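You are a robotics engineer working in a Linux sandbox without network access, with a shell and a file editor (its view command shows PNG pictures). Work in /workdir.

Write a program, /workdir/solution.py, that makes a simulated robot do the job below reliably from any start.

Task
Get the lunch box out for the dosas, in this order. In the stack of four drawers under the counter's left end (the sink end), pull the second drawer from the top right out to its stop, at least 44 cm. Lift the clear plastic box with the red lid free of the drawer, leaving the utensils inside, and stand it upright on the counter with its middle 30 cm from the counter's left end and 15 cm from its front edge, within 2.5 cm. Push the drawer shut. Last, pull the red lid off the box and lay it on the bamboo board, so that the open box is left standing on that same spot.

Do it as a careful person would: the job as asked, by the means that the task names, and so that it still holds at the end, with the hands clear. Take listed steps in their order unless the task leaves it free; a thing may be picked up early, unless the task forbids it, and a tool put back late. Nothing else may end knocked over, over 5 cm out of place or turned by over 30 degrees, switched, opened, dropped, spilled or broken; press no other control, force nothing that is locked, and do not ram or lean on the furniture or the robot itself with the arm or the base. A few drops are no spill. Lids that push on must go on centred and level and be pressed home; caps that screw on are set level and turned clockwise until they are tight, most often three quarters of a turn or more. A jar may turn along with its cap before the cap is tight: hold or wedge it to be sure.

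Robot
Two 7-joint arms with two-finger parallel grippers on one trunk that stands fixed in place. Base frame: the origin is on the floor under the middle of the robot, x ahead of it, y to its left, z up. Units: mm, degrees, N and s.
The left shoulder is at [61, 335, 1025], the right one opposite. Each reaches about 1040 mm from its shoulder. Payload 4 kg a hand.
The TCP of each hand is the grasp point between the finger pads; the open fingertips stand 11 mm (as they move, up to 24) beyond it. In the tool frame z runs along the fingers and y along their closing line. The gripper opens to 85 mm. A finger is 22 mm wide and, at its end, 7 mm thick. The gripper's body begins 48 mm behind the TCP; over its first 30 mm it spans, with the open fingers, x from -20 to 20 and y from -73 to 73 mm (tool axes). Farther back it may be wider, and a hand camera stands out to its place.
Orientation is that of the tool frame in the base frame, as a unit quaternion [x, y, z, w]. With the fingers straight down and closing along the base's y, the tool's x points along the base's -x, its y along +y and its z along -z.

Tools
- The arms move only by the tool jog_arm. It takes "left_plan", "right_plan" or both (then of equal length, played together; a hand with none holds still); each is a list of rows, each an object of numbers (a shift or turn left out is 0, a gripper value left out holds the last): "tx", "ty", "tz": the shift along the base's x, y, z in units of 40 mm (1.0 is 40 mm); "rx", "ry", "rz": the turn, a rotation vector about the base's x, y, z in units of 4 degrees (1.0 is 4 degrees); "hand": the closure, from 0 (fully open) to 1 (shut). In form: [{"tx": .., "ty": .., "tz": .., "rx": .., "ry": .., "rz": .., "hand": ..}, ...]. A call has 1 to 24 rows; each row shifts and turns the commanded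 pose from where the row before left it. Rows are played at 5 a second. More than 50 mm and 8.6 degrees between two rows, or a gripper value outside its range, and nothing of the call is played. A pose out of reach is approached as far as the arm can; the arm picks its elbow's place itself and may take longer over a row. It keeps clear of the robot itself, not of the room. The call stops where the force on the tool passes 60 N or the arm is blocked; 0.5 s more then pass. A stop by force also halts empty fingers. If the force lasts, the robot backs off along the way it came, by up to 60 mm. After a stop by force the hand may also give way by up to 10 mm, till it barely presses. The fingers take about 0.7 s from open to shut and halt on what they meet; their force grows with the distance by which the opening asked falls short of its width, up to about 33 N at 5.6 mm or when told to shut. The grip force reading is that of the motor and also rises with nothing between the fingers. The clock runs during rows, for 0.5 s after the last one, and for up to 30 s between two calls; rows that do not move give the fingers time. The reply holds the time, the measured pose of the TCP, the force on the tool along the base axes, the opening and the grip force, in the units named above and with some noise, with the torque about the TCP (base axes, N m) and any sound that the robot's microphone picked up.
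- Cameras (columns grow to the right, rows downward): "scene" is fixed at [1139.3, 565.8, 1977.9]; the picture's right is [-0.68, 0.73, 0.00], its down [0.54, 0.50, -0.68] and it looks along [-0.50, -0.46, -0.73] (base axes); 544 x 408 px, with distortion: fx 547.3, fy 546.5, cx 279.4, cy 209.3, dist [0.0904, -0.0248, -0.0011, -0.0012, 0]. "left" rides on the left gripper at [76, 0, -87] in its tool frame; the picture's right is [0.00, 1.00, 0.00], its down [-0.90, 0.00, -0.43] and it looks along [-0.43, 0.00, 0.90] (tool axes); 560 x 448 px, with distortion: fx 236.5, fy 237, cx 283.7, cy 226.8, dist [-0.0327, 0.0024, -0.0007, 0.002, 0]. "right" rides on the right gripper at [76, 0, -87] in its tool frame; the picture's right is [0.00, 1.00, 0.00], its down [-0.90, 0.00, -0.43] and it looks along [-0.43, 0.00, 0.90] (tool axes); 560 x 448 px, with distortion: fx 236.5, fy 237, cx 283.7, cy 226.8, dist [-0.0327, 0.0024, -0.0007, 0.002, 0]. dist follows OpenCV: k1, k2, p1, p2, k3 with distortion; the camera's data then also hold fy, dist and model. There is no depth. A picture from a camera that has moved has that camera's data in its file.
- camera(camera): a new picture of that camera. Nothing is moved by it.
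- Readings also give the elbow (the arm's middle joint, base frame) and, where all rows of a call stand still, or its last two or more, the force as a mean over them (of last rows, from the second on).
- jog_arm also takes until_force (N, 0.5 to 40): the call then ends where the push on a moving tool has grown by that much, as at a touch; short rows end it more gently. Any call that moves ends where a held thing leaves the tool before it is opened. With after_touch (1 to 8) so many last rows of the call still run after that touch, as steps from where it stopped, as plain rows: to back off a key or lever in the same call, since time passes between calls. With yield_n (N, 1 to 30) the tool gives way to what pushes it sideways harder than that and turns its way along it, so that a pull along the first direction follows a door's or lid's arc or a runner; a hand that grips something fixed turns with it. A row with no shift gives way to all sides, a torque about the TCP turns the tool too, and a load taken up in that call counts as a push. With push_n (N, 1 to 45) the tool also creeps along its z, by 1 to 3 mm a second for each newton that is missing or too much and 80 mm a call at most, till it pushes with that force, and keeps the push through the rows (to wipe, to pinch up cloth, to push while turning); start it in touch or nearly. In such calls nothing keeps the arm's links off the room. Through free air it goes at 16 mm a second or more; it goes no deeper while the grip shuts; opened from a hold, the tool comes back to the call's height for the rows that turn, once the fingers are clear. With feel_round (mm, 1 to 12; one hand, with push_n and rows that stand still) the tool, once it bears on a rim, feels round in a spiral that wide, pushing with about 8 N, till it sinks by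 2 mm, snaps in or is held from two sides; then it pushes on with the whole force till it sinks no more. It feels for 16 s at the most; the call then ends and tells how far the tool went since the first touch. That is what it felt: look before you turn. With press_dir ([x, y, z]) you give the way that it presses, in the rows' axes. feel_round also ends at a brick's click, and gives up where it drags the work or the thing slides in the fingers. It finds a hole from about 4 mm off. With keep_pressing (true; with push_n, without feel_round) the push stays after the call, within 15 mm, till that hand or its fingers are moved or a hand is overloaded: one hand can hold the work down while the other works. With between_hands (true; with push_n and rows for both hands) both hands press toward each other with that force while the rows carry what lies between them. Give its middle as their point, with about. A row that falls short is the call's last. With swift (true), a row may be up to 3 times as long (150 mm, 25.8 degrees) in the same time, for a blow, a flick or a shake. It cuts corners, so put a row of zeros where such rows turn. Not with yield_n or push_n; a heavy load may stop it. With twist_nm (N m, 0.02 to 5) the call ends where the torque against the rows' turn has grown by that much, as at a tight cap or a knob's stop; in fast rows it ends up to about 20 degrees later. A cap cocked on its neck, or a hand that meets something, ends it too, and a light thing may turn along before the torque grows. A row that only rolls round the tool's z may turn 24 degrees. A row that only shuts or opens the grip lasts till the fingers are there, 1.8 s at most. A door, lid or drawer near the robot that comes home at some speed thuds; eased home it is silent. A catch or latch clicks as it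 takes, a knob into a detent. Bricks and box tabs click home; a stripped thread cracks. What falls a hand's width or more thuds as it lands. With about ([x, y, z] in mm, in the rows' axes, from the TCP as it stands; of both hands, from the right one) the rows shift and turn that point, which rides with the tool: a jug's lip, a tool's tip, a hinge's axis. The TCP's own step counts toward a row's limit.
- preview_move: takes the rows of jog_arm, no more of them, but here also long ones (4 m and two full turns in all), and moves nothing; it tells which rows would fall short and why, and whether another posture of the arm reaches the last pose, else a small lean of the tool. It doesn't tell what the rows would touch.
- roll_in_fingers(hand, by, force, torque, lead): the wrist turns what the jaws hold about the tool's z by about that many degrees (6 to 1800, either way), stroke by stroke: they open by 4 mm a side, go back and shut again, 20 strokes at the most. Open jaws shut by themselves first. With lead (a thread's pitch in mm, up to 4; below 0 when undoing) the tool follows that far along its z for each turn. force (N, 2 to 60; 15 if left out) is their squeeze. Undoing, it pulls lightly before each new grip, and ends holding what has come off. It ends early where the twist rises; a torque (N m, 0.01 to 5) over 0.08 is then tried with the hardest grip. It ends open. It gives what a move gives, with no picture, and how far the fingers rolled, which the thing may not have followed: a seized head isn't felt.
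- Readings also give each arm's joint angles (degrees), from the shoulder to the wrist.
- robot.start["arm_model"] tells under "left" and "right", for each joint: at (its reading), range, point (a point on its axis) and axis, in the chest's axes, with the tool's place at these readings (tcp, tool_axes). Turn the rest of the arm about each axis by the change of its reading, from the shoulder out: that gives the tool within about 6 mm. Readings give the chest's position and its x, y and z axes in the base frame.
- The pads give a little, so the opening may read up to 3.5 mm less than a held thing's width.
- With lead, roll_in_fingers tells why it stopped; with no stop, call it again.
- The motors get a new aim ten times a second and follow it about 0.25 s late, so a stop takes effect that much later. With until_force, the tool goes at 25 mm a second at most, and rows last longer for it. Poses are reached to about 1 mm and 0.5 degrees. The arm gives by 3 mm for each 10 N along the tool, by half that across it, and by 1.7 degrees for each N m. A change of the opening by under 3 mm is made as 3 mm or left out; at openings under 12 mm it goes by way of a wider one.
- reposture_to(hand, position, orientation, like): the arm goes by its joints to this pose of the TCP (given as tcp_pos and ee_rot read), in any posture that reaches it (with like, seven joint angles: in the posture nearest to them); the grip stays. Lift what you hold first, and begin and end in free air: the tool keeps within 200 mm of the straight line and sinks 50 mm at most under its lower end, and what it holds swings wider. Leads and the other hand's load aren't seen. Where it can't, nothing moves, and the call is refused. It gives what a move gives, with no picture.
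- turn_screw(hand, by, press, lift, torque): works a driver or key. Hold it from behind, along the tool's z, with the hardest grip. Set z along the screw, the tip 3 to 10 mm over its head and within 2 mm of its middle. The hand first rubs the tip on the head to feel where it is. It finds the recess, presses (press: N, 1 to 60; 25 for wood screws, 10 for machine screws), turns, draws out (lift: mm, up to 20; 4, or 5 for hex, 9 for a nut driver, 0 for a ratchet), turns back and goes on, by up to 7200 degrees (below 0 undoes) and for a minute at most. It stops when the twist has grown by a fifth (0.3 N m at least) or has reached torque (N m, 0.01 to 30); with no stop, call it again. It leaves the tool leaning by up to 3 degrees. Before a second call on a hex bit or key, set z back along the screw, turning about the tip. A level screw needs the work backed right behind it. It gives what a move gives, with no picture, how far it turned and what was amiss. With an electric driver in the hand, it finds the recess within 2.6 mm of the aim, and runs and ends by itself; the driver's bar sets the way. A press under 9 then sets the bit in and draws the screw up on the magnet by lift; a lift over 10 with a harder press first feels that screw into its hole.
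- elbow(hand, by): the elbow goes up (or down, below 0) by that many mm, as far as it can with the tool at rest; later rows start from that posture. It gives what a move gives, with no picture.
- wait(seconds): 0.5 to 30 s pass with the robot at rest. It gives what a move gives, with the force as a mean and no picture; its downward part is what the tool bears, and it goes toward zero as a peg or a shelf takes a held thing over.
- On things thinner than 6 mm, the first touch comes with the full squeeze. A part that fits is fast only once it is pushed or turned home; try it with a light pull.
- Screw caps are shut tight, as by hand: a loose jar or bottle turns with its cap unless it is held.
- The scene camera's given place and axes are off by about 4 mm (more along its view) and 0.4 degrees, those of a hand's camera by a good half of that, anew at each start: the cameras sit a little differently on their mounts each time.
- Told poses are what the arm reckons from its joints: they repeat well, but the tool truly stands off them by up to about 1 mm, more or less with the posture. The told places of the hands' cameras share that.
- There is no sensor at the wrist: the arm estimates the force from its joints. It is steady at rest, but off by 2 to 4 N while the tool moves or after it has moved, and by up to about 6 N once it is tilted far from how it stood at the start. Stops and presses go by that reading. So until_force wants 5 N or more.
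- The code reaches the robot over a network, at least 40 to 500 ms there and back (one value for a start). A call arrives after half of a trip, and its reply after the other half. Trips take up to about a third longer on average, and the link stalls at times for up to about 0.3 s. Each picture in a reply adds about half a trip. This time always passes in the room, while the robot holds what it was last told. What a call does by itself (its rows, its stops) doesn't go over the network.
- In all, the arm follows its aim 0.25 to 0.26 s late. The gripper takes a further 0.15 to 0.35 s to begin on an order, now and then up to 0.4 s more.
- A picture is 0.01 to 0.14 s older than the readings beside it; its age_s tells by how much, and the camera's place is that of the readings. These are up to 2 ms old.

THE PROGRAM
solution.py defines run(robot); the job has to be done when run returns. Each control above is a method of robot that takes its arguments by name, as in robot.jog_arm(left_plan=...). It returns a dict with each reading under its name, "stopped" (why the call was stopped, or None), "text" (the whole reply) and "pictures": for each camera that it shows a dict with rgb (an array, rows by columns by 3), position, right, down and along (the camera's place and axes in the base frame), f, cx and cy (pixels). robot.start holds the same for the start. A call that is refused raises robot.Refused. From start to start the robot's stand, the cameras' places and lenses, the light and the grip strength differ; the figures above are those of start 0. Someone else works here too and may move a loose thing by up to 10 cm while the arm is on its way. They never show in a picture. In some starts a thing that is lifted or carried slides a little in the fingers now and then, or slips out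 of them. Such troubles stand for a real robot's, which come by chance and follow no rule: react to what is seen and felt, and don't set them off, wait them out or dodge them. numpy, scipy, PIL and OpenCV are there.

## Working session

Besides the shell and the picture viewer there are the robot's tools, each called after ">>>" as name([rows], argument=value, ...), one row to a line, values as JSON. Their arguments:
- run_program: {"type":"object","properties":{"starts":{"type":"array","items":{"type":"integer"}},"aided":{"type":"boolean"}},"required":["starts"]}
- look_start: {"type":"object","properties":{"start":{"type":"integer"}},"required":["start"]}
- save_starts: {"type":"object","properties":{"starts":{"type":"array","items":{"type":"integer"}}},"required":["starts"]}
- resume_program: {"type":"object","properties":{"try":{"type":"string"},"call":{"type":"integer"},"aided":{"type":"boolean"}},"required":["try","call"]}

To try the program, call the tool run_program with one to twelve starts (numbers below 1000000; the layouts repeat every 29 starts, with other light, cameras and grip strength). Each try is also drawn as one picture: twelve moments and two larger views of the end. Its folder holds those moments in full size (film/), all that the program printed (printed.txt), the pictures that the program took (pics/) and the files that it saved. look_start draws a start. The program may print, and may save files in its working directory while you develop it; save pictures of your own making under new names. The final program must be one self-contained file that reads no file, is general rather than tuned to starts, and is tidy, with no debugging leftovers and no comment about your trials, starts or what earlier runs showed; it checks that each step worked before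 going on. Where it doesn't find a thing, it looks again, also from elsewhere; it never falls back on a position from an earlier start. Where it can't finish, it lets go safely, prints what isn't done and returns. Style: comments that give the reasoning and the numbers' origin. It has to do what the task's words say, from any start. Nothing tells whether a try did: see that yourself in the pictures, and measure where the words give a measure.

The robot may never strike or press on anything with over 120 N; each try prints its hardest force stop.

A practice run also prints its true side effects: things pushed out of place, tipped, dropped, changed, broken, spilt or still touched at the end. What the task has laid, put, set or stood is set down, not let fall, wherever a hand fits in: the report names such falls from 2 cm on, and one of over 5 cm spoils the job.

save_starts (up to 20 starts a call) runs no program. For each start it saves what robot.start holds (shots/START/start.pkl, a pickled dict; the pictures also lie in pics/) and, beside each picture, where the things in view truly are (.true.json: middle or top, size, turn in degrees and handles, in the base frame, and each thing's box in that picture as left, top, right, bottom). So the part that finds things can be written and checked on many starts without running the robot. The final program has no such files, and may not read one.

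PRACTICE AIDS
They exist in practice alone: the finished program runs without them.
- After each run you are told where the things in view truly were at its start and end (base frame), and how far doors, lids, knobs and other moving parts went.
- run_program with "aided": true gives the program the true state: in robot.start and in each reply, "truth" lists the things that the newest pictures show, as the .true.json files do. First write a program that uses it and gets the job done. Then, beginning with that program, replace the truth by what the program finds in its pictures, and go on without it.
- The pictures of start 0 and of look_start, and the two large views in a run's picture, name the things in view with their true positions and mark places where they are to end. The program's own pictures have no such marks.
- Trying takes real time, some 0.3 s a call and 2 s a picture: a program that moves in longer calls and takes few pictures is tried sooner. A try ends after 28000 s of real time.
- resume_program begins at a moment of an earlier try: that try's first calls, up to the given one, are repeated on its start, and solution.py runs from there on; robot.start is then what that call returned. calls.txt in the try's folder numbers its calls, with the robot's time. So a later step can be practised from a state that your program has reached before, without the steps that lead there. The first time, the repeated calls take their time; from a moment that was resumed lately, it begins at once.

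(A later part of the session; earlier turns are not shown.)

```bash
cd /workdir; wc dev/sol.py; sed -n 1,330p dev/sol.py
```

```text
  890  5092 42298 dev/sol.py
"""Fetch the lunch box from the second drawer, stand it on the counter, shut the drawer and take the lid off.

The right hand surveys the counter and carries the box and the lid, both by the lid's rim: the lid is wider than the
jaws open. The left hand works the drawer and holds the box down while the lid is pulled off. Places come from the hand
cameras, which are good to about 5 mm; every height that matters is then found by touch. Units: mm, degrees, N.
"""
import cv2
import numpy as np
from scipy import ndimage
from scipy.optimize import least_squares
from scipy.signal import find_peaks
from scipy.spatial.transform import Rotation

UP = np.array([0.0, 0.0, 1.0])

# The robot, from its data sheet and arm model.
RIGHT_SHOULDER = np.array([61.0, -335.0, 1025.0])
WRIST_BEHIND_TCP = 310.0
WRIST_REACH = 710.0       # with the elbow still a little bent
FULL_OPENING = 85.0
NARROW_OPENING = 34.0     # 11 mm of play on each side of a 12 mm bar or rim
FINGER_LENGTH = 23.5      # of nearly shut fingers, beyond the TCP
FINGER_HALF_WIDTH = 11.0

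# The task.
LEAST_TRAVEL = 440.0
SPOT_ALONG = 295.0        # the slab ends in a 10 mm joint to the sink's top; 300 mm from the joint's middle
SPOT_DEPTH = 150.0
SPOT_PLAY = 8.0           # the share of the 25 mm that placing may use; the rest is the camera's

# The things. The lid's place is the middle of its flat panel.
WORKTOP_HEIGHT = 900.0    # the kitchen standard, only to aim the first pictures
GRANITE_COLOUR = np.array([1.08, 1.0, 0.9])  # its mean red, green and blue in white light
BOARD_THICKNESS = 18.0
LID_ON_BOX = 63.0         # the panel above the box's foot
LID_ON_FLAPS = 24.0       # the panel of the loose lid, which stands on its two end flaps
RIM_OFFSET = 43.0         # from the lid's long axis to the middle of its rim, which stands 4 mm above the panel
PEEL_BACK = 48.0          # from the lid's middle to just short of where the rim curves
LID_ROOM = 105.0          # the lid's half length and 20 to spare
BAR_WIDTH = 12.0
RIM_WIDTH = 12.0
SKIRT_WIDTH = 3.0         # what the same pinch takes of a lid that has fallen upside down
BOX_WIDTH = 78.0          # under the lid's skirt
# The lid's outline at its rim, skirt and flaps: level, half length, half width, corner radius.
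LID_LAYERS = np.array([[2.0, 84.7, 48.5, 29.0], [-12.0, 83.0, 47.5, 27.5], [-22.0, 81.0, 24.0, 3.0]])


class Trouble(Exception):
    """The job can't go on."""


class Slip(Exception):
    """What a hand held has left its fingers."""


# ---------------------------------------------------------------- geometry

def unit(vector):
    return np.asarray(vector, float) / np.linalg.norm(vector)


def level(vector):
    return unit([vector[0], vector[1], 0.0])


def bearing(degrees):
    return np.array([np.cos(np.radians(degrees)), np.sin(np.radians(degrees)), 0.0])


def azimuth(vector):
    return float(np.degrees(np.arctan2(vector[1], vector[0])))


def turned(vector, degrees):
    return Rotation.from_euler("z", degrees, degrees=True).apply(vector)


def flat_distance(a, b):
    return np.linalg.norm((a - b)[:2])


def grid(origin, a, a_steps, b, b_steps):
    """Points of a plane: from row to row they step along a, from column to column along b."""
    return origin + np.multiply.outer(a_steps, a)[:, None] + np.multiply.outer(b_steps, b)[None]


def tool_axes(z, x):
    z = unit(z)
    x = unit(x - np.dot(x, z) * z)
    return np.column_stack([x, np.cross(z, x), z])


def leaning(heading, degrees):
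    """Fingers that point down, but toward heading by so many degrees; the camera is on top."""
    return tool_axes(heading * np.sin(np.radians(degrees)) - UP * np.cos(np.radians(degrees)), UP)


class Counter:
    """The counter's frame: from the front left corner of its top, along it, out into the room, and up."""

    def __init__(self, corner, out):
        self.corner, self.out, self.along = corner, out, np.cross(UP, out)

    def point(self, along, out, up):
        return self.corner + along * self.along + out * self.out + up * UP

    def offsets(self, points):
        return (points - self.corner) @ np.column_stack([self.along, self.out, UP])

    def facing(self, dip, swing):
        """Fingers that point at the drawers, dipped, swung along the counter, and closing across a level bar."""
        dip, swing = np.radians([dip, swing])
        square = -self.out * np.cos(dip) - UP * np.sin(dip)
        return tool_axes(square * np.cos(swing) + self.along * np.sin(swing), -self.along)


class Lid:
    """A place of the lid; heading runs along its long axis, away from the right shoulder."""

    def __init__(self, middle, heading):
        self.middle = middle
        self.heading = heading if heading @ (middle - RIGHT_SHOULDER) > 0 else -heading
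        self.rightward = np.cross(self.heading, UP)

    def shifted(self, shift):
        return Lid(self.middle + shift, self.heading)


class Pinch:
    """A hold on the lid's right (side 1) or left (-1) rim, so far back from its middle, the hand leaning along it."""

    def __init__(self, side, back, *places):
        self.side, self.back = side, back
        # The steeper the fingers, the more rim they take; they lean only as far as the arm's reach asks.
        for self.lean in range(22, 46):
            wrists = [place - WRIST_BEHIND_TCP * axes[:, 2] for place, axes in map(self.pose, places)]
            if np.linalg.norm(np.array(wrists) - RIGHT_SHOULDER, axis=1).max() < WRIST_REACH:
                break

    def pose(self, lid, above=0.0):
        """The TCP's pose at which the fingers' lowest corners are this far above the panel, astride the rim."""
        axes = leaning(lid.heading, self.lean)
        corner = lid.middle + self.side * RIM_OFFSET * lid.rightward - self.back * lid.heading + above * UP
        return corner - FINGER_LENGTH * axes[:, 2] + FINGER_HALF_WIDTH * axes[:, 0], axes


# ---------------------------------------------------------------- pictures

class View:
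    """A picture and its camera. The rows above clear_rows show nothing of the camera's own hand."""

    def __init__(self, picture, fingertip, gains=1.0):
        self.rgb = (np.asarray(picture["rgb"]) * gains).astype(np.float32)
        self.place = np.array(picture["position"], float)
        self.axes = np.column_stack([picture["right"], picture["down"], picture["along"]])
        self.lens = np.array([[picture["f"], 0, picture["cx"]], [0, picture["fy"], picture["cy"]], [0, 0, 1.0]])
        self.dist = np.array(picture["dist"], float)
        self.clear_rows = int(self.pixels(fingertip)[1]) - 3
        # In logarithms, contrasts are the same in any light; the 6 keeps the grain of dark parts down.
        self.colour = np.log(self.rgb + 6)
        self.shade = self.colour[:self.clear_rows].mean(axis=2)

    def pixels(self, points):
        local = (points - self.place) @ self.axes
        x, y = (np.clip(local[..., i] / np.maximum(local[..., 2], 1e-3), -2, 2) for i in (0, 1))
        k1, k2, p1, p2, k3 = self.dist
        r2 = x * x + y * y
        gain = 1 + r2 * (k1 + r2 * (k2 + r2 * k3))
        bent = [x * gain + 2 * p1 * x * y + p2 * (r2 + 2 * x * x), y * gain + p1 * (r2 + 2 * y * y) + 2 * p2 * x * y]
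        return np.stack(bent, axis=-1) * np.diag(self.lens)[:2] + self.lens[:2, 2]

    def rays(self, pixels):
        flat = cv2.undistortPoints(np.asarray(pixels, float).reshape(-1, 1, 2), self.lens, self.dist)[:, 0]
        return np.column_stack([flat, np.ones(len(flat))]) @ self.axes.T

    def at_height(self, pixels, height):
        rays = self.rays(pixels)
        return self.place + rays * ((height - self.place[2]) / np.minimum(rays[:, 2], -0.05))[:, None]

    def sample(self, image, points):
        """What image shows at a grid of points, and which of them it covers."""
        where = self.pixels(points).astype(np.float32)
        seen = np.all((where > 1) & (where < np.array(image.shape[1::-1]) - 2), axis=-1)
        return cv2.remap(image, where, None, cv2.INTER_LINEAR, borderMode=cv2.BORDER_REPLICATE), seen


def blurred(image, sigma):
    return cv2.GaussianBlur(image, (0, 0), sigma)


def largest_patch(mask, least_width):
    disc = cv2.getStructuringElement(cv2.MORPH_ELLIPSE, (least_width, least_width))
    labels = ndimage.label(cv2.morphologyEx(mask.astype(np.uint8), cv2.MORPH_OPEN, disc))[0]
    return labels == 1 + np.argmax(np.bincount(labels.ravel(), minlength=2)[1:])


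def outline(mask):
    """The pixels of a mask's outer edge, without those where the picture's border cuts it."""
    contours = cv2.findContours(mask.astype(np.uint8), cv2.RETR_EXTERNAL, cv2.CHAIN_APPROX_NONE)[0]
    pixels = np.vstack([np.zeros((0, 2))] + [contour[:, 0] for contour in contours])
    return pixels[np.all((pixels > 3) & (pixels < np.array(mask.shape[::-1]) - 4), axis=1)]


# ---------------------------------------------------------------- the counter

def outer_line(depths):
    """How many of the outermost depths agree best, and on what; a bump on an edge is outvoted."""
    outer = depths[depths > depths.max() - 50]
    votes = np.sum(np.abs(outer[:, None] - outer) < 4, axis=1)
    return votes.max(), outer[votes.argmax()]


def rough_counter(view, height):
    """The counter to about 20 mm, from a view toward its left end. The granite is speckled, floor and walls aren't."""
    speckle = ndimage.median_filter(np.abs(blurred(view.shade, 1.0) - blurred(view.shade, 2.5)), 13)
    grain, granite = np.percentile(speckle, [10, 90])
    pixels = outline(largest_patch(speckle > grain + 0.3 * (granite - grain), 17))
    if len(pixels) < 150:
        return None
    points = view.at_height(pixels, height)
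    outs = [turned(level(-view.axes[:, 0]), turn) for turn in range(-45, 46)]
    votes, front, out = max(((*outer_line(points @ out), out) for out in outs), key=lambda line: line[0])
    # The sink's top is set back, so a strip just behind the front edge holds no other edge than the left end.
    along, depth = np.cross(UP, out), front - points @ out
    strip = points[(depth > 25) & (depth < 90)]
    if votes < 40 or len(strip) < 20:
        return None
    return Counter(front * out - outer_line(strip @ -along)[1] * along + height * UP, out)


def corner_patch(counter):
    """Points on the top's front left corner."""
    return grid(counter.corner, counter.along, np.arange(20, 200, 2), counter.out, np.arange(-180, -20, 2))


def counter_height(views, rough):
    """The height at which two views show the same speckles at the same places."""
    rises, likeness = np.arange(-60.0, 60.0), []
    for rise in rises:
        images, seen = zip(*(view.sample(view.shade, corner_patch(rough) + rise * UP) for view in views))
        first, second = ((image - blurred(image, 4))[seen[0] & seen[1]] for image in images)
        likeness.append(np.corrcoef(first, second)[0, 1] if len(first) > 500 else 0)
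    return rough.corner[2] + rises[np.argmax(likeness)] if max(likeness) > 0.4 else None


def granite_edge(view, middle, along, outward):
    """The point near middle where the speckles end. Only changes along the edge count, so its own step doesn't."""
    offsets = np.arange(-25, 25.1, 0.5)
    strip, seen = view.sample(view.shade, grid(middle, along, np.arange(-30, 31), outward, offsets))
    # Changes over 1.5 to 5 mm are speckles; finer ones are the camera's grain.
    speckle = np.abs(blurred(strip, 1.5) - ndimage.gaussian_filter(strip, (5, 1.5))).mean(axis=0)
    inside, outside = np.median(speckle[:25]), np.median(speckle[-25:])
    if not seen.all() or inside < 2 * outside:
        return None
    return middle + outward * offsets[np.argmax(np.cumsum(np.sign(speckle - (inside + 3 * outside) / 4)))]


def exact_counter(views, rough):
    """The counter to about 5 mm, from two views from above its top, where its sides are hidden."""
    height = counter_height(views, rough)
    rough = height and rough_counter(views[0], height)
    if rough is None:
        return None

    def edge(middles, along, outward):
        points = [granite_edge(view, middle, along, outward) for view in views for middle in middles]
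        return rough.offsets(np.reshape([point for point in points if point is not None], (-1, 3)))

    front = edge([rough.point(along, 0, 0) for along in range(40, 320, 20)], rough.along, rough.out)
    end = edge([rough.point(0, -depth, 0) for depth in (40, 55, 70)], rough.out, -rough.along)
    if len(front) < 8 or len(end) < 3:
        return None
    slope, offset = least_squares(lambda line: np.polyval(line, front[:, 0]) - front[:, 1], [0, 0], loss="cauchy").x
    along = np.median(end[:, 0] + slope * end[:, 1])
    return Counter(rough.point(along, offset + slope * along, 0), unit(rough.out - slope * rough.along))


def white_balance(view, counter):
    """The gains that take the tint of lamps and camera out, by giving the granite its own colour."""
    colours, seen = view.sample(view.rgb[:view.clear_rows], corner_patch(counter))
    gains = GRANITE_COLOUR / colours[seen].mean(axis=0)
    return gains / gains[1]


# ---------------------------------------------------------------- handles, lid and board

def bars_in(view, counter):
    """The middles of the bar handles from the top down, in the counter's frame, as if they were flush with its edge."""
    drops, alongs = np.arange(50.0, 650.0), np.arange(80.0, 440.0, 2.0)
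    # Steel is less yellow than the cream fronts, whether it glints or not.
    blueness = view.colour[..., 2] - view.colour[..., :2].mean(axis=2)
    steel, seen = view.sample(blueness, grid(counter.corner, -UP, drops, counter.along, alongs))
    steel = blurred((steel - ndimage.median_filter(steel, (61, 1))) * seen, 1.5)
    stroke = np.percentile(steel, 70, axis=1)
    bars = []
    # Peaks nearer than 75 mm to a stronger one are its shadow.
    for row in find_peaks(stroke, height=0.35 * stroke.max(), distance=75)[0]:
        band = slice(max(row - 12, 0), row + 13)
        drop = np.average(drops[band], weights=np.maximum(stroke[band] - stroke[row] / 2, 0))
        covered = alongs[largest_patch(steel[max(row - 3, 0):row + 4].max(axis=0)[None] > stroke[row] / 3, 1)[0]]
        if len(covered) > 50:
            bars.append(np.array([covered.mean(), 0, -drop]))
    return bars


def second_handle(views, counter):
    """The middle of the second of the four bars, where the sight lines from two heights cross."""
    stacks = [bars_in(view, counter) for view in views]
    if any(len(stack) != 4 for stack in stacks):
        return None
    eyes = np.array([counter.offsets(view.place) for view in views])
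    sights = np.array([stack[1] for stack in stacks]) - eyes
    shares = np.linalg.solve(np.column_stack([sights[0, 1:], -sights[1, 1:]]), eyes[1, 1:] - eyes[0, 1:])
    middle = np.mean(eyes + shares[:, None] * sights, axis=0)
    return counter.point(*middle) if abs(middle[1]) < 40 else None


def red_outlines(view):
    """The outlines of red patches. Wood and pink specks fail: their green lies halfway between red and blue."""
    doubled = cv2.resize(blurred(view.rgb[:view.clear_rows], 0.7), None, fx=2, fy=2)
    red, green, blue = np.moveaxis(doubled, 2, 0)
    mask = np.minimum(red - green, red - 2 * green + blue) > 0.33 * (red + 10)
    labels = ndimage.label(mask)[0]
    outlines = []
    for patch in np.flatnonzero(np.bincount(labels.ravel())[1:] > 1200) + 1:
        # Glints and things in front bite into a patch; only what lies on its convex hull is the lid's edge.
        hull = cv2.convexHull(cv2.findNonZero((labels == patch).astype(np.uint8)))
        pixels = [pixel for pixel in outline(labels == patch)[::4] if cv2.pointPolygonTest(hull, pixel, True) < 4]
        outlines.append(np.reshape(pixels, (-1, 2)) / 2 - 0.25)
    return outlines
```

```bash
cd /workdir; sed -n 330,620p dev/sol.py
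```

```text
    return outlines


def lid_misfit(pose, view, rays):
    """By how many pixels the rays miss the outline of a level lid at pose (x, y, z, bearing)."""
    heading = bearing(pose[3])
    depth = (pose[2] + LID_LAYERS[:, :1] - view.place[2]) / np.minimum(rays[:, 2], -0.05)
    points = (view.place - pose[:3] + depth[..., None] * rays) @ np.column_stack([heading, np.cross(UP, heading)])
    beyond = np.abs(points) - (LID_LAYERS[:, 1:3] - LID_LAYERS[:, 3:])[:, None]
    gaps = np.linalg.norm(np.maximum(beyond, 0), axis=2) + np.minimum(beyond.max(axis=2), 0) - LID_LAYERS[:, 3:]
    return np.min(gaps * view.lens[0, 0] / np.maximum(depth, 30), axis=0)


def lid_in(view, height, expected=None):
    """The lid within 45 mm of this height; its size in the picture gives the distance."""
    fits = []
    for pixels in red_outlines(view):
        if len(pixels) < 30:
            continue
        middle, size, angle = cv2.minAreaRect(view.at_height(pixels, height)[:, :2].astype(np.float32))
        if min(size) < 55:
            continue
        starts = [[*middle, height, angle], [*middle, height, angle + 90]]
        if expected:
            starts.append([*expected.middle[:2], height, azimuth(expected.heading)])
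        play = np.array([100, 100, 45, 45])
        fits += [least_squares(lid_misfit, start, bounds=(start - play, start + play), loss="soft_l1",
                               args=(view, view.rays(pixels))) for start in np.array(starts)]
    best = min(fits, key=lambda fit: fit.cost / len(fit.fun), default=None)
    if best is None or np.percentile(np.abs(best.fun), 70) > 2.5:
        return None
    return Lid(best.x[:3], bearing(best.x[3]))


class Board:
    """The part of the bamboo board that a view shows: the largest patch on the counter that is yellower than granite."""

    def __init__(self, view, counter):
        points = grid(counter.point(0, 0, BOARD_THICKNESS), counter.along, np.arange(0, 1400, 4), counter.out,
                      np.arange(-750, 0, 4))
        colour, seen = view.sample(view.colour[:view.clear_rows], points)
        red, green, blue = np.moveaxis(blurred(colour, 2), 2, 0)
        # Red over green is 1.0 on the lid, and 0.2 at most on bamboo.
        lid = red - green > 0.45
        # Bamboo's green over blue lies 0.15 above the granite's, which fills more than a third of the view.
        wood = seen & ~lid & (green - blue > np.percentile((green - blue)[seen & ~lid], 25) + 0.09)
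        # The lid may lie across the board; it joins the parts, but counts as none of them.
        joined = largest_patch(ndimage.binary_closing(wood | (seen & lid), iterations=2), 9)
        patch = points[joined & ndimage.binary_opening(wood, iterations=3)]
        self.wood, self.bare = wood, seen & ~lid & ~wood
        self.middle, self.hull = None, None
        if len(patch) > 1000:
            self.hull = cv2.convexHull(patch[:, :2].astype(np.float32))
            places = points[::3, ::3].reshape(-1, 3)
            margins = np.array([self.margin(place) for place in places])
            self.middle = places[margins > 0.9 * margins.max()].mean(axis=0)

    def margin(self, point):
        """How far inside the board's edge a point lies."""
        return -np.inf if self.hull is None else cv2.pointPolygonTest(self.hull, tuple(map(float, point[:2])), True)

    def has_room(self):
        return self.hull is not None and self.margin(self.middle) > LID_ROOM

    def differs(self, other):
        """Whether one view has wood where the other has none, in a band of 30 mm: more than the camera's error."""
        return ndimage.binary_erosion((self.wood & other.bare) | (self.bare & other.wood), iterations=4).sum() > 20

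    def bears(self, lid):
        return min(self.margin(lid.middle + end * 85 * lid.heading) for end in (-1, 1)) > 20


# ---------------------------------------------------------------- the arms

class Arms:
    """The robot, its latest readings, and whether it has heard the lid come off."""

    def __init__(self, robot):
        self.robot, self.readings, self.heard_pop = robot, robot.start, False

    def command(self, name, **options):
        self.readings = getattr(self.robot, name)(**options)
        self.heard_pop |= any(line.startswith("heard") and "pop" in line for line in self.readings["text"].splitlines())
        return self.readings


class Arm:
    def __init__(self, arms, side):
        self.arms, self.side = arms, side
        self.gains = 1.0  # the white balance of its camera

    @property
    def place(self):
        return np.array(self.arms.readings[self.side + "_tcp_pos"], float)

    @property
    def axes(self):
        return Rotation.from_quat(self.arms.readings[self.side + "_ee_rot"]).as_matrix()

    @property
    def width(self):
        return self.arms.readings[self.side + "_gripper_width"]

    @property
    def angles(self):
        return self.arms.readings[self.side + "_joint angles"]

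    def look(self):
        picture = self.arms.robot.camera(camera=self.side)["pictures"][self.side]
        return View(picture, self.place + self.axes @ [FINGER_HALF_WIDTH, 0, FINGER_LENGTH], self.gains)

    def play(self, rows, **options):
        """Plays the rows, 24 to a call, and tells why they were stopped, if they were."""
        for first in range(0, len(rows), 24):
            stopped = self.arms.command("jog_arm", **{self.side + "_plan": rows[first:first + 24]}, **options)["stopped"]
            if stopped and "left the tool" in stopped:
                raise Slip
            if stopped:
                return stopped
        return None

    def go(self, place, axes=None, step=40.0, **options):
        """Goes straight to a pose in rows of at most step mm; the shorter they are, the less they turn."""
        shift = place - self.place
        turn = np.zeros(3) if axes is None else Rotation.from_matrix(axes @ self.axes.T).as_rotvec(degrees=True)
        count = int(max(np.linalg.norm(shift) / step, np.linalg.norm(turn) / min(8.0, step / 4 + 1))) + 1
        row = dict(zip(("tx", "ty", "tz", "rx", "ry", "rz"), (np.append(shift / 40, turn / 4) / count).tolist()))
        return self.play([row] * count, **options)

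    def move(self, place, axes=None, step=40.0, **options):
        """A move that is to meet nothing."""
        stopped = self.go(place, axes, step, **options)
        if stopped:
            raise Trouble(f"the {self.side} arm was stopped: {stopped}")

    def feel(self, place, axes=None, step=3.0, force=5.0):
        """A slow move that ends at a touch; tells whether there was one."""
        return bool(self.go(place, axes, step, until_force=force))

    def swing(self, place, axes, posture):
        """Goes to a pose in free air by the joints, which leaves the elbow the same way round whatever it was."""
        try:
            self.arms.command("reposture_to", hand=self.side, position=place.tolist(),
                              orientation=Rotation.from_matrix(axes).as_quat().tolist(), like=posture)
        except self.arms.robot.Refused:
            self.move(place, axes)

    def open_to(self, width):
        self.play([{"hand": 1 - width / FULL_OPENING}])

    def holds(self, width):
        """Whether the shut jaws have stopped on something this wide; the pads give by up to 3.5 mm."""
        return abs(self.width - width) < min(4, width / 2)

    def press_down(self, force, **options):
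        self.play([{}] * 8, push_n=force, press_dir=[0, 0, -1], **options)


# ---------------------------------------------------------------- the job

class Job:
    def __init__(self, robot):
        self.arms = Arms(robot)
        self.left, self.right = Arm(self.arms, "left"), Arm(self.arms, "right")
        self.counter = self.spot = self.handle = self.shut_place = self.board = None
        self.pinch = None  # how the right hand holds the lid, if it does
        self.side = 1      # the side of the lid that is pinched next

    # ---- the counter

    def survey(self):
        """Finds the counter, which runs from the robot's right to ahead of it, and the box's spot on it."""
        left, right = self.left, self.right
        left.move(np.array([420.0, 480.0, 1150.0]))
        right.move(np.append(right.place[:2], 1200.0))
        right.swing(np.array([650.0, -200.0, 1170.0]), leaning(bearing(50), 40), [-12, 22, -15, 71, -27, 63, 57])
        for x, y, heading in ((650, -200, 50), (650, -80, 40), (560, -150, 25), (700, -250, 70)):
            right.move(np.array([x, y, 1170.0]), leaning(bearing(heading), 40))
            rough = rough_counter(right.look(), WORKTOP_HEIGHT)
            if rough is None or not 600 < np.linalg.norm(rough.corner[:2]) < 1200:
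                continue
            views = []
            for place in ((390, -70, 210), (250, -50, 180)):
                right.move(rough.point(*place), leaning(-rough.along, 40))
                views.append(right.look())
            self.counter = exact_counter(views, rough)
            if self.counter:
                break
        else:
            raise Trouble("the counter's left end was not found")
        right.gains = white_balance(views[0], self.counter)
        # At this heading both hands can come at the box's near end, the left one under the right.
        middle = self.counter.point(SPOT_ALONG, -SPOT_DEPTH, LID_ON_BOX)
        self.spot = Lid(middle, turned(level(middle - RIGHT_SHOULDER), -30))
        right.move(self.counter.point(400, -70, 210))

    # ---- the drawer

    def find_handle(self):
        counter = self.counter
        for along, out in ((250, 200), (285, 230), (215, 180)):
            views = []
            for up, dip in ((-100, 35), (-220, 25)):
                self.left.move(counter.point(along, out, up), counter.facing(dip, 10))
                views.append(self.left.look())
            handle = second_handle(views, counter)
            if handle is not None:
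                return handle
        raise Trouble("the four drawer handles were not found")

    def take_handle(self, travel):
        """Takes the bar of the shut drawer; one that may stand out by travel is first pushed in by the fingertips."""
        left, counter = self.left, self.counter
        # Dipped and swung like this, the hand stays clear of the robot's own plate when the drawer is right out.
        axes = counter.facing(40, 28)
        # With the TCP 7 mm short of the bar, the fingertips stay off the front, which is 32 mm behind it.
        grasp = self.handle - 7 * counter.facing(40, 0)[:, 2]
        left.open_to(NARROW_OPENING)
        for distance in (85, 35):
            left.move(grasp + travel * counter.out - distance * axes[:, 2], axes)
        left.feel(grasp + travel * counter.out, axes, step=5, force=6)
        if travel:
            left.feel(grasp, axes, step=5, force=25)
        left.open_to(0)
        # Giving way centres the jaws on the bar.
        left.play([{}] * 4, yield_n=6)
        return left.holds(BAR_WIDTH)

    def travel(self):
        return (self.left.place - self.shut_place) @ self.counter.out

    def pull_to_stop(self):
        """Pulls briskly while the stop can't come yet, then feels for it; tells whether the drawer got there."""
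        left, out = self.left, self.counter.out
        try:
            left.go(self.shut_place + (LEAST_TRAVEL - 30) * out, step=20, yield_n=8)
            for force in (14, 30):
                if left.feel(left.place + 120 * out, step=5, force=force) and self.travel() > LEAST_TRAVEL + 2:
                    left.move(left.place - 1.5 * out)
                    return left.holds(BAR_WIDTH)
        except Slip:
            pass
        return False

    def open_drawer(self):
        """Leaves the left hand on the handle, ready to shut the drawer again."""
        left, counter = self.left, self.counter
        left.swing(counter.point(250, 200, 100), counter.facing(35, 10), [-50, 45, -72, 115, -11, 11, -29])
        self.handle = self.find_handle()
        travel = 0.0
        for _ in range(3):
            held = self.take_handle(travel)
            self.shut_place = left.place
            if held and self.pull_to_stop():
                return
            travel = min(self.travel(), LEAST_TRAVEL)
            self.leave_handle()
            if not held and travel < 10:
                self.handle = self.find_handle()
        raise Trouble("the drawer did not come out to its stop")

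    def leave_handle(self):
        self.left.open_to(NARROW_OPENING)
        self.left.move(self.left.place - 85 * self.left.axes[:, 2])

    def push_home(self):
        """Pushes briskly up to the last 40 mm and eases the drawer home from there, harder only if its catch asks."""
        left, out = self.left, self.counter.out
        if self.travel() > 40:
            try:
                left.go(self.shut_place + 40 * out, step=20, yield_n=8)
            except Slip:
                left.feel(self.shut_place + 40 * out, step=5, force=25)
        for force in (12, 25, 40):
            left.feel(self.shut_place - 20 * out, force=force)
            if self.travel() < 2:
                return

    def shut_drawer(self):
        for _ in range(3):
            self.push_home()
            self.leave_handle()
            # The same camera from the same places repeats to a millimetre.
            gap = (self.find_handle() - self.handle) @ self.counter.out
            if gap < 3:
                return
            self.take_handle(gap + 10)
        raise Trouble("the drawer did not shut")

    # ---- finding and pinching the lid
```

```bash
cd /workdir; sed -n 620,900p dev/sol.py
```

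```text
    def lid_from_above(self, rough):
        """Measures the lid from where all of it shows above the fingertips."""
        self.right.move(rough.middle - 125 * rough.heading + 130 * UP, leaning(rough.heading, 30))
        return lid_in(self.right.look(), rough.middle[2], rough)

    def find_lid(self, lookouts, expected=None):
        """Looks where the lid is expected, then from each lookout (a pose, and the height of a lid seen from there)."""
        self.right.open_to(NARROW_OPENING)
        lid = expected and self.lid_from_above(expected)
        for place, axes, height in lookouts:
            if lid:
                break
            self.cross_over(place, axes)
            rough = lid_in(self.right.look(), height)
            lid = rough and self.lid_from_above(rough)
        if not lid:
            raise Trouble("the red lid was not found lying level")
        return lid

    def cross_over(self, place, axes):
        """Takes the empty right hand to a lookout at a height that clears the counter and the box on it."""
        right, height = self.right, max(place[2], self.counter.corner[2] + 150)
        if right.place[2] < height - 20:
            right.move(np.append(right.place[:2], height))
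        right.move(np.append(place[:2], height), axes)
        # Near the trunk the upper arm stands upright, and the joints at its two ends drift apart. Left alone, the
        # elbow would fold inward in time and the shoulder would reach its limit.
        if abs(right.angles[2] + 10) > 30:
            wrist = right.place - WRIST_BEHIND_TCP * right.axes[:, 2] - RIGHT_SHOULDER
            right.swing(right.place, right.axes, [azimuth(wrist) - 10, 15, -10, *right.angles[3:]])
        if place[2] < height:
            right.move(place)

    def drawer_lookouts(self):
        # The box's lid is about as high as the drawer's handle, and a little higher.
        axes, height = leaning(-self.counter.along, 35), self.handle[2] + 25
        return [(self.counter.point(along, out, 40), axes, height) for along, out in ((390, 260), (470, 260), (390, 150))]

    def counter_lookouts(self):
        axes, height = leaning(-self.counter.out, 30), self.counter.corner[2] + 45
        places = ((420, 20, 260), (620, -120, 280), (320, 0, 200))
        return [(self.counter.point(*place), axes, height) for place in places]

    def take_rim(self, lid, pinch):
        """Pinches the rim and gives the lid's place as it is then held, or None with the hand open above it."""
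        right = self.right
        right.move(*pinch.pose(lid, 60))
        # A last look, in case somebody has moved it.
        lid = lid_in(right.look(), lid.middle[2], lid)
        if lid is None or flat_distance(pinch.pose(lid)[0], right.place) > 15:
            return None
        right.move(*pinch.pose(lid, 22))
        if right.feel(*pinch.pose(lid, -20), step=2):
            touched = lid.shifted((right.place - pinch.pose(lid)[0])[2] * UP)
            # Shutting fingers reach 1.6 mm farther, and must not bear on the panel.
            right.move(right.place + 1.6 * UP)
            right.open_to(0)
            if right.holds(RIM_WIDTH) or right.holds(SKIRT_WIDTH):
                self.pinch = pinch
                return touched
        # Of a lid that lies aslant, the fingers miss the lower rim; the other one stands out all the more.
        self.side = -pinch.side
        self.leave_rim()
        return None

    def leave_rim(self):
        self.right.open_to(NARROW_OPENING)
        self.pinch = None
        self.right.move(self.right.place + 50 * UP)

    def carry(self, lid, above=0.0, step=25.0):
        self.right.move(*self.pinch.pose(lid, above), step=step)
        if self.right.width < SKIRT_WIDTH / 2:
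            raise Slip

    def set_down(self, lid):
        """Lowers what is carried till it stands, lets go and rises."""
        self.carry(lid, 30)
        if not self.right.feel(*self.pinch.pose(lid, -30)):
            raise Trouble("nothing took the load where it was to be set down")
        self.leave_rim()

    # ---- the box

    def on_spot(self, lid):
        """Whether the lid lies at the box's height, on the spot, and at a heading that suits the hands."""
        return (abs(lid.middle[2] - self.spot.middle[2]) < 20 and flat_distance(lid.middle, self.spot.middle) < SPOT_PLAY
                and lid.heading @ self.spot.heading > 0.99)

    def stand_box(self, expected=None):
        """Moves the shut box, from the drawer or the counter, until it is seen on its spot; gives its lid's place."""
        counter, spot = self.counter, self.spot
        lookouts = self.counter_lookouts() if expected else self.drawer_lookouts() + self.counter_lookouts()
        for _ in range(7):
            lid = self.find_lid(lookouts, expected)
            if self.on_spot(lid):
                return lid
            in_drawer = lid.middle[2] < counter.corner[2]
            # In the drawer, the rim toward its middle leaves the hand most room.
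            inward = (self.handle + LEAST_TRAVEL / 2 * counter.out - lid.middle) @ lid.rightward
            side = np.sign(inward) if in_drawer and abs(inward) > 50 else self.side
            # Pinched at the middle of its side, the box hangs level.
            pinch = Pinch(side, 0, lid.shifted(120 * UP if in_drawer else 30 * UP), spot.shifted(30 * UP))
            expected, lid = lid, self.take_rim(lid, pinch)
            if lid is None:
                continue
            try:
                self.carry(lid, 30, step=8)
                if in_drawer:
                    # Out of the drawer, and above the top by 40 mm before the box comes near its edge.
                    self.carry(lid, 130, step=20)
                    self.carry(Lid(counter.point(SPOT_ALONG, 170, LID_ON_BOX), lid.heading), 40)
                self.set_down(spot)
                expected = spot
            except Slip:
                print("The box slipped from the fingers; looking for it.")
                self.pinch = expected = None
        raise Trouble("the box could not be stood on its spot")

    def hold_box(self, lid):
        """The left hand takes the box's near end, under the lid and under the right hand, which keeps it in line."""
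        left, heading = self.left, lid.heading
        # 68 degrees is as flat as the gripper's body clears the counter; its top then clears the lid's flap.
        axes, grasp = leaning(heading, 68), lid.middle - 50 * heading - 42 * UP
        left.move(grasp - 100 * heading + 25 * UP, axes)
        left.move(grasp - 60 * heading + 3 * UP, axes, step=20)
        left.feel(grasp, axes, step=5, force=6)
        if flat_distance(left.place, grasp) > 12:
            return False
        left.open_to(0)
        return left.holds(BOX_WIDTH)

    def leave_box(self, lid):
        self.left.open_to(FULL_OPENING)
        self.left.move(self.left.place - 65 * lid.heading + 8 * UP, step=10)
        self.park_left(lid)

    def park_left(self, lid):
        self.left.move(lid.middle - 260 * lid.heading + 80 * UP, leaning(lid.heading, 68))

    def peel(self, tug):
        """Pulls the pinched corner up while the left hand presses the box down; tells whether the lid came off."""
        left, right = self.left, self.right
        standing, seated = left.place, right.place
        left.press_down(20, keep_pressing=True)
        try:
            # The arm is soft, about 1 N a millimetre, and so far out it can lift little more than 10 N for long:
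            # where a slow pull fails, a short tug gives more.
            for rise, rows in ((16, 8), (tug, 1)):
                blocked = right.play([{"tz": rise / 40 / rows}] * rows)
                if right.place[2] > seated[2] + 8:
                    break
                if not blocked:
                    right.play([{"tz": -rise / 80}] * 2)
            else:
                return False
            if left.holds(BOX_WIDTH):
                right.move(seated + 35 * UP, step=8)
                return right.holds(RIM_WIDTH)
            # The box has come up with its lid, out of the left hand.
            right.feel(seated - 5 * UP)
            return False
        except Slip:
            return False
        finally:
            # The press is eased off, and the box goes back to where it stood if the pull has dragged it.
            left.press_down(5)
            if flat_distance(left.place, standing) > 3:
                left.feel(np.append(standing[:2], left.place[2]), force=10)

    def open_box(self):
        """Leaves the lid in the right hand, unless it fell as it came off."""
        # The board is looked for while no lid blocks the camera.
        self.board = self.find_board()
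        self.left.open_to(FULL_OPENING)
        self.left.move(self.counter.point(250, 200, 100), self.counter.facing(35, 10))
        self.park_left(self.spot)
        for tug in (22, 28, 34, 40):
            lid = self.find_lid(self.counter_lookouts(), self.spot)
            if not self.on_spot(lid):
                if self.arms.heard_pop:
                    return
                lid = self.stand_box(lid)
            lid = self.take_rim(lid, Pinch(self.side, PEEL_BACK, lid.shifted(35 * UP)))
            if lid is None:
                continue
            opened = self.hold_box(lid) and self.peel(tug)
            if not opened:
                self.leave_rim()
            self.leave_box(lid)
            if opened:
                return
        raise Trouble("the lid did not come off")

    # ---- the lid

    def find_board(self):
        counter = self.counter
        for along, out in ((600, -100), (780, -100), (450, -60)):
            self.cross_over(counter.point(along, out, 280), leaning(-counter.out, 40))
            board = Board(self.right.look(), counter)
            if board.has_room():
                return board
        raise Trouble("the bamboo board was not found")

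    def carry_to_board(self):
        """Takes the held lid low along the free strip behind the front edge, then in to the board; gives its place."""
        counter, middle = self.counter, self.board.middle
        heading = level(middle - RIGHT_SHOULDER)
        halfway = unit(heading + level(self.right.axes[:, 2]))
        self.carry(Lid(counter.point(counter.offsets(middle)[0] - 150, -SPOT_DEPTH, 95), halfway))
        # A last look past the lid, in case somebody has moved the board; it shows only a part of it.
        self.carry(Lid(middle - 200 * heading, heading), 160)
        again = Board(self.right.look(), counter)
        if again.has_room() and again.differs(self.board):
            middle = again.middle
        laid = Lid(middle + LID_ON_FLAPS * UP, heading)
        self.set_down(laid)
        return laid

    def lay_lid(self):
        """Picks the lid up again from wherever it has fallen, until it has been laid down and is seen on the board."""
        lid = None
        for _ in range(8):
            laid = None
            try:
                if lid:
                    lid = self.lid_from_above(lid) or lid
                    pinch = Pinch(self.side, 0, lid.shifted(80 * UP), Lid(self.board.middle + 50 * UP, lid.heading))
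                    if held := self.take_rim(lid, pinch):
                        # High enough to clear the open box.
                        self.carry(held, 80, step=10)
                if self.pinch:
                    laid = self.carry_to_board()
            except Slip:
                print("The lid slipped from the fingers; looking for it.")
                self.pinch = None
            lid = self.find_lid(self.counter_lookouts(), laid)
            self.board = self.find_board()
            if laid and self.board.bears(lid):
                return
        raise Trouble("the lid could not be laid on the board")

    # ---- giving up

    def let_go(self):
        """Sets down what is carried on whatever lies below, opens both hands and draws them back."""
        if self.pinch:
            self.right.feel(self.right.place - 330 * UP, step=5)
        for arm in (self.right, self.left):
            arm.open_to(min(arm.width + 22, FULL_OPENING))
            arm.feel(arm.place - 70 * arm.axes[:, 2], step=5, force=10)


def run(robot):
    job = Job(robot)
    steps = [("find the counter", job.survey), ("pull the drawer out", job.open_drawer),
             ("stand the box on the counter", job.stand_box), ("shut the drawer", job.shut_drawer),
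             ("pull the lid off", job.open_box), ("lay the lid on the board", job.lay_lid)]
    for index, (_, step) in enumerate(steps):
        try:
            step()
        except (Trouble, Slip, robot.Refused) as trouble:
            print(f"Stopped: {trouble}. Not done: " + "; ".join(name for name, _ in steps[index:]) + ".")
            try:
                job.let_go()
            except (Slip, robot.Refused):
                print("The hands could not be drawn back.")
            return
    print("Done: the open box stands on its spot, the drawer is shut and the lid lies on the board.")
```

```bash
cd /workdir; cp dev/sol.py solution.py; python3 -m pyflakes solution.py 2>&1 | head; python3 - <<'E'
import re,ast
s=open('/workdir/solution.py').read()
t=ast.parse(s)
names=[n.targets[0].id for n in t.body if isinstance(n,ast.Assign)]+[n.name for n in ast.walk(t) if isinstance(n,(ast.FunctionDef,ast.ClassDef))]
for n in names:
    c=len(re.findall(r'\b'+n+r'\b',s))
    if c<2: print('unused',n)
print([i+1 for i,l in enumerate(s.splitlines()) if len(l)>120])
E
cat dev/err.py
```

```text
python3.13: No module named pyflakes
unused run
[365, 444, 657, 707]
import sys; sys.path.insert(0,'dev')
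from kin import *
def err(s,x,y):
    O,u,n=cf(s%29); d=np.array([x,y,0])-O
    return d@u-300,-d@n-150
if __name__=='__main__':
    a=[int(v) for v in sys.argv[1:]]
    for s,x,y in zip(a[::3],a[1::3],a[2::3]):
        try:
            e=err(s,x,y); print(s,'along %+.0f depth %+.0f  |%.0f|'%(*e,np.hypot(*e)))
        except Exception as ex: print(s,ex)
```

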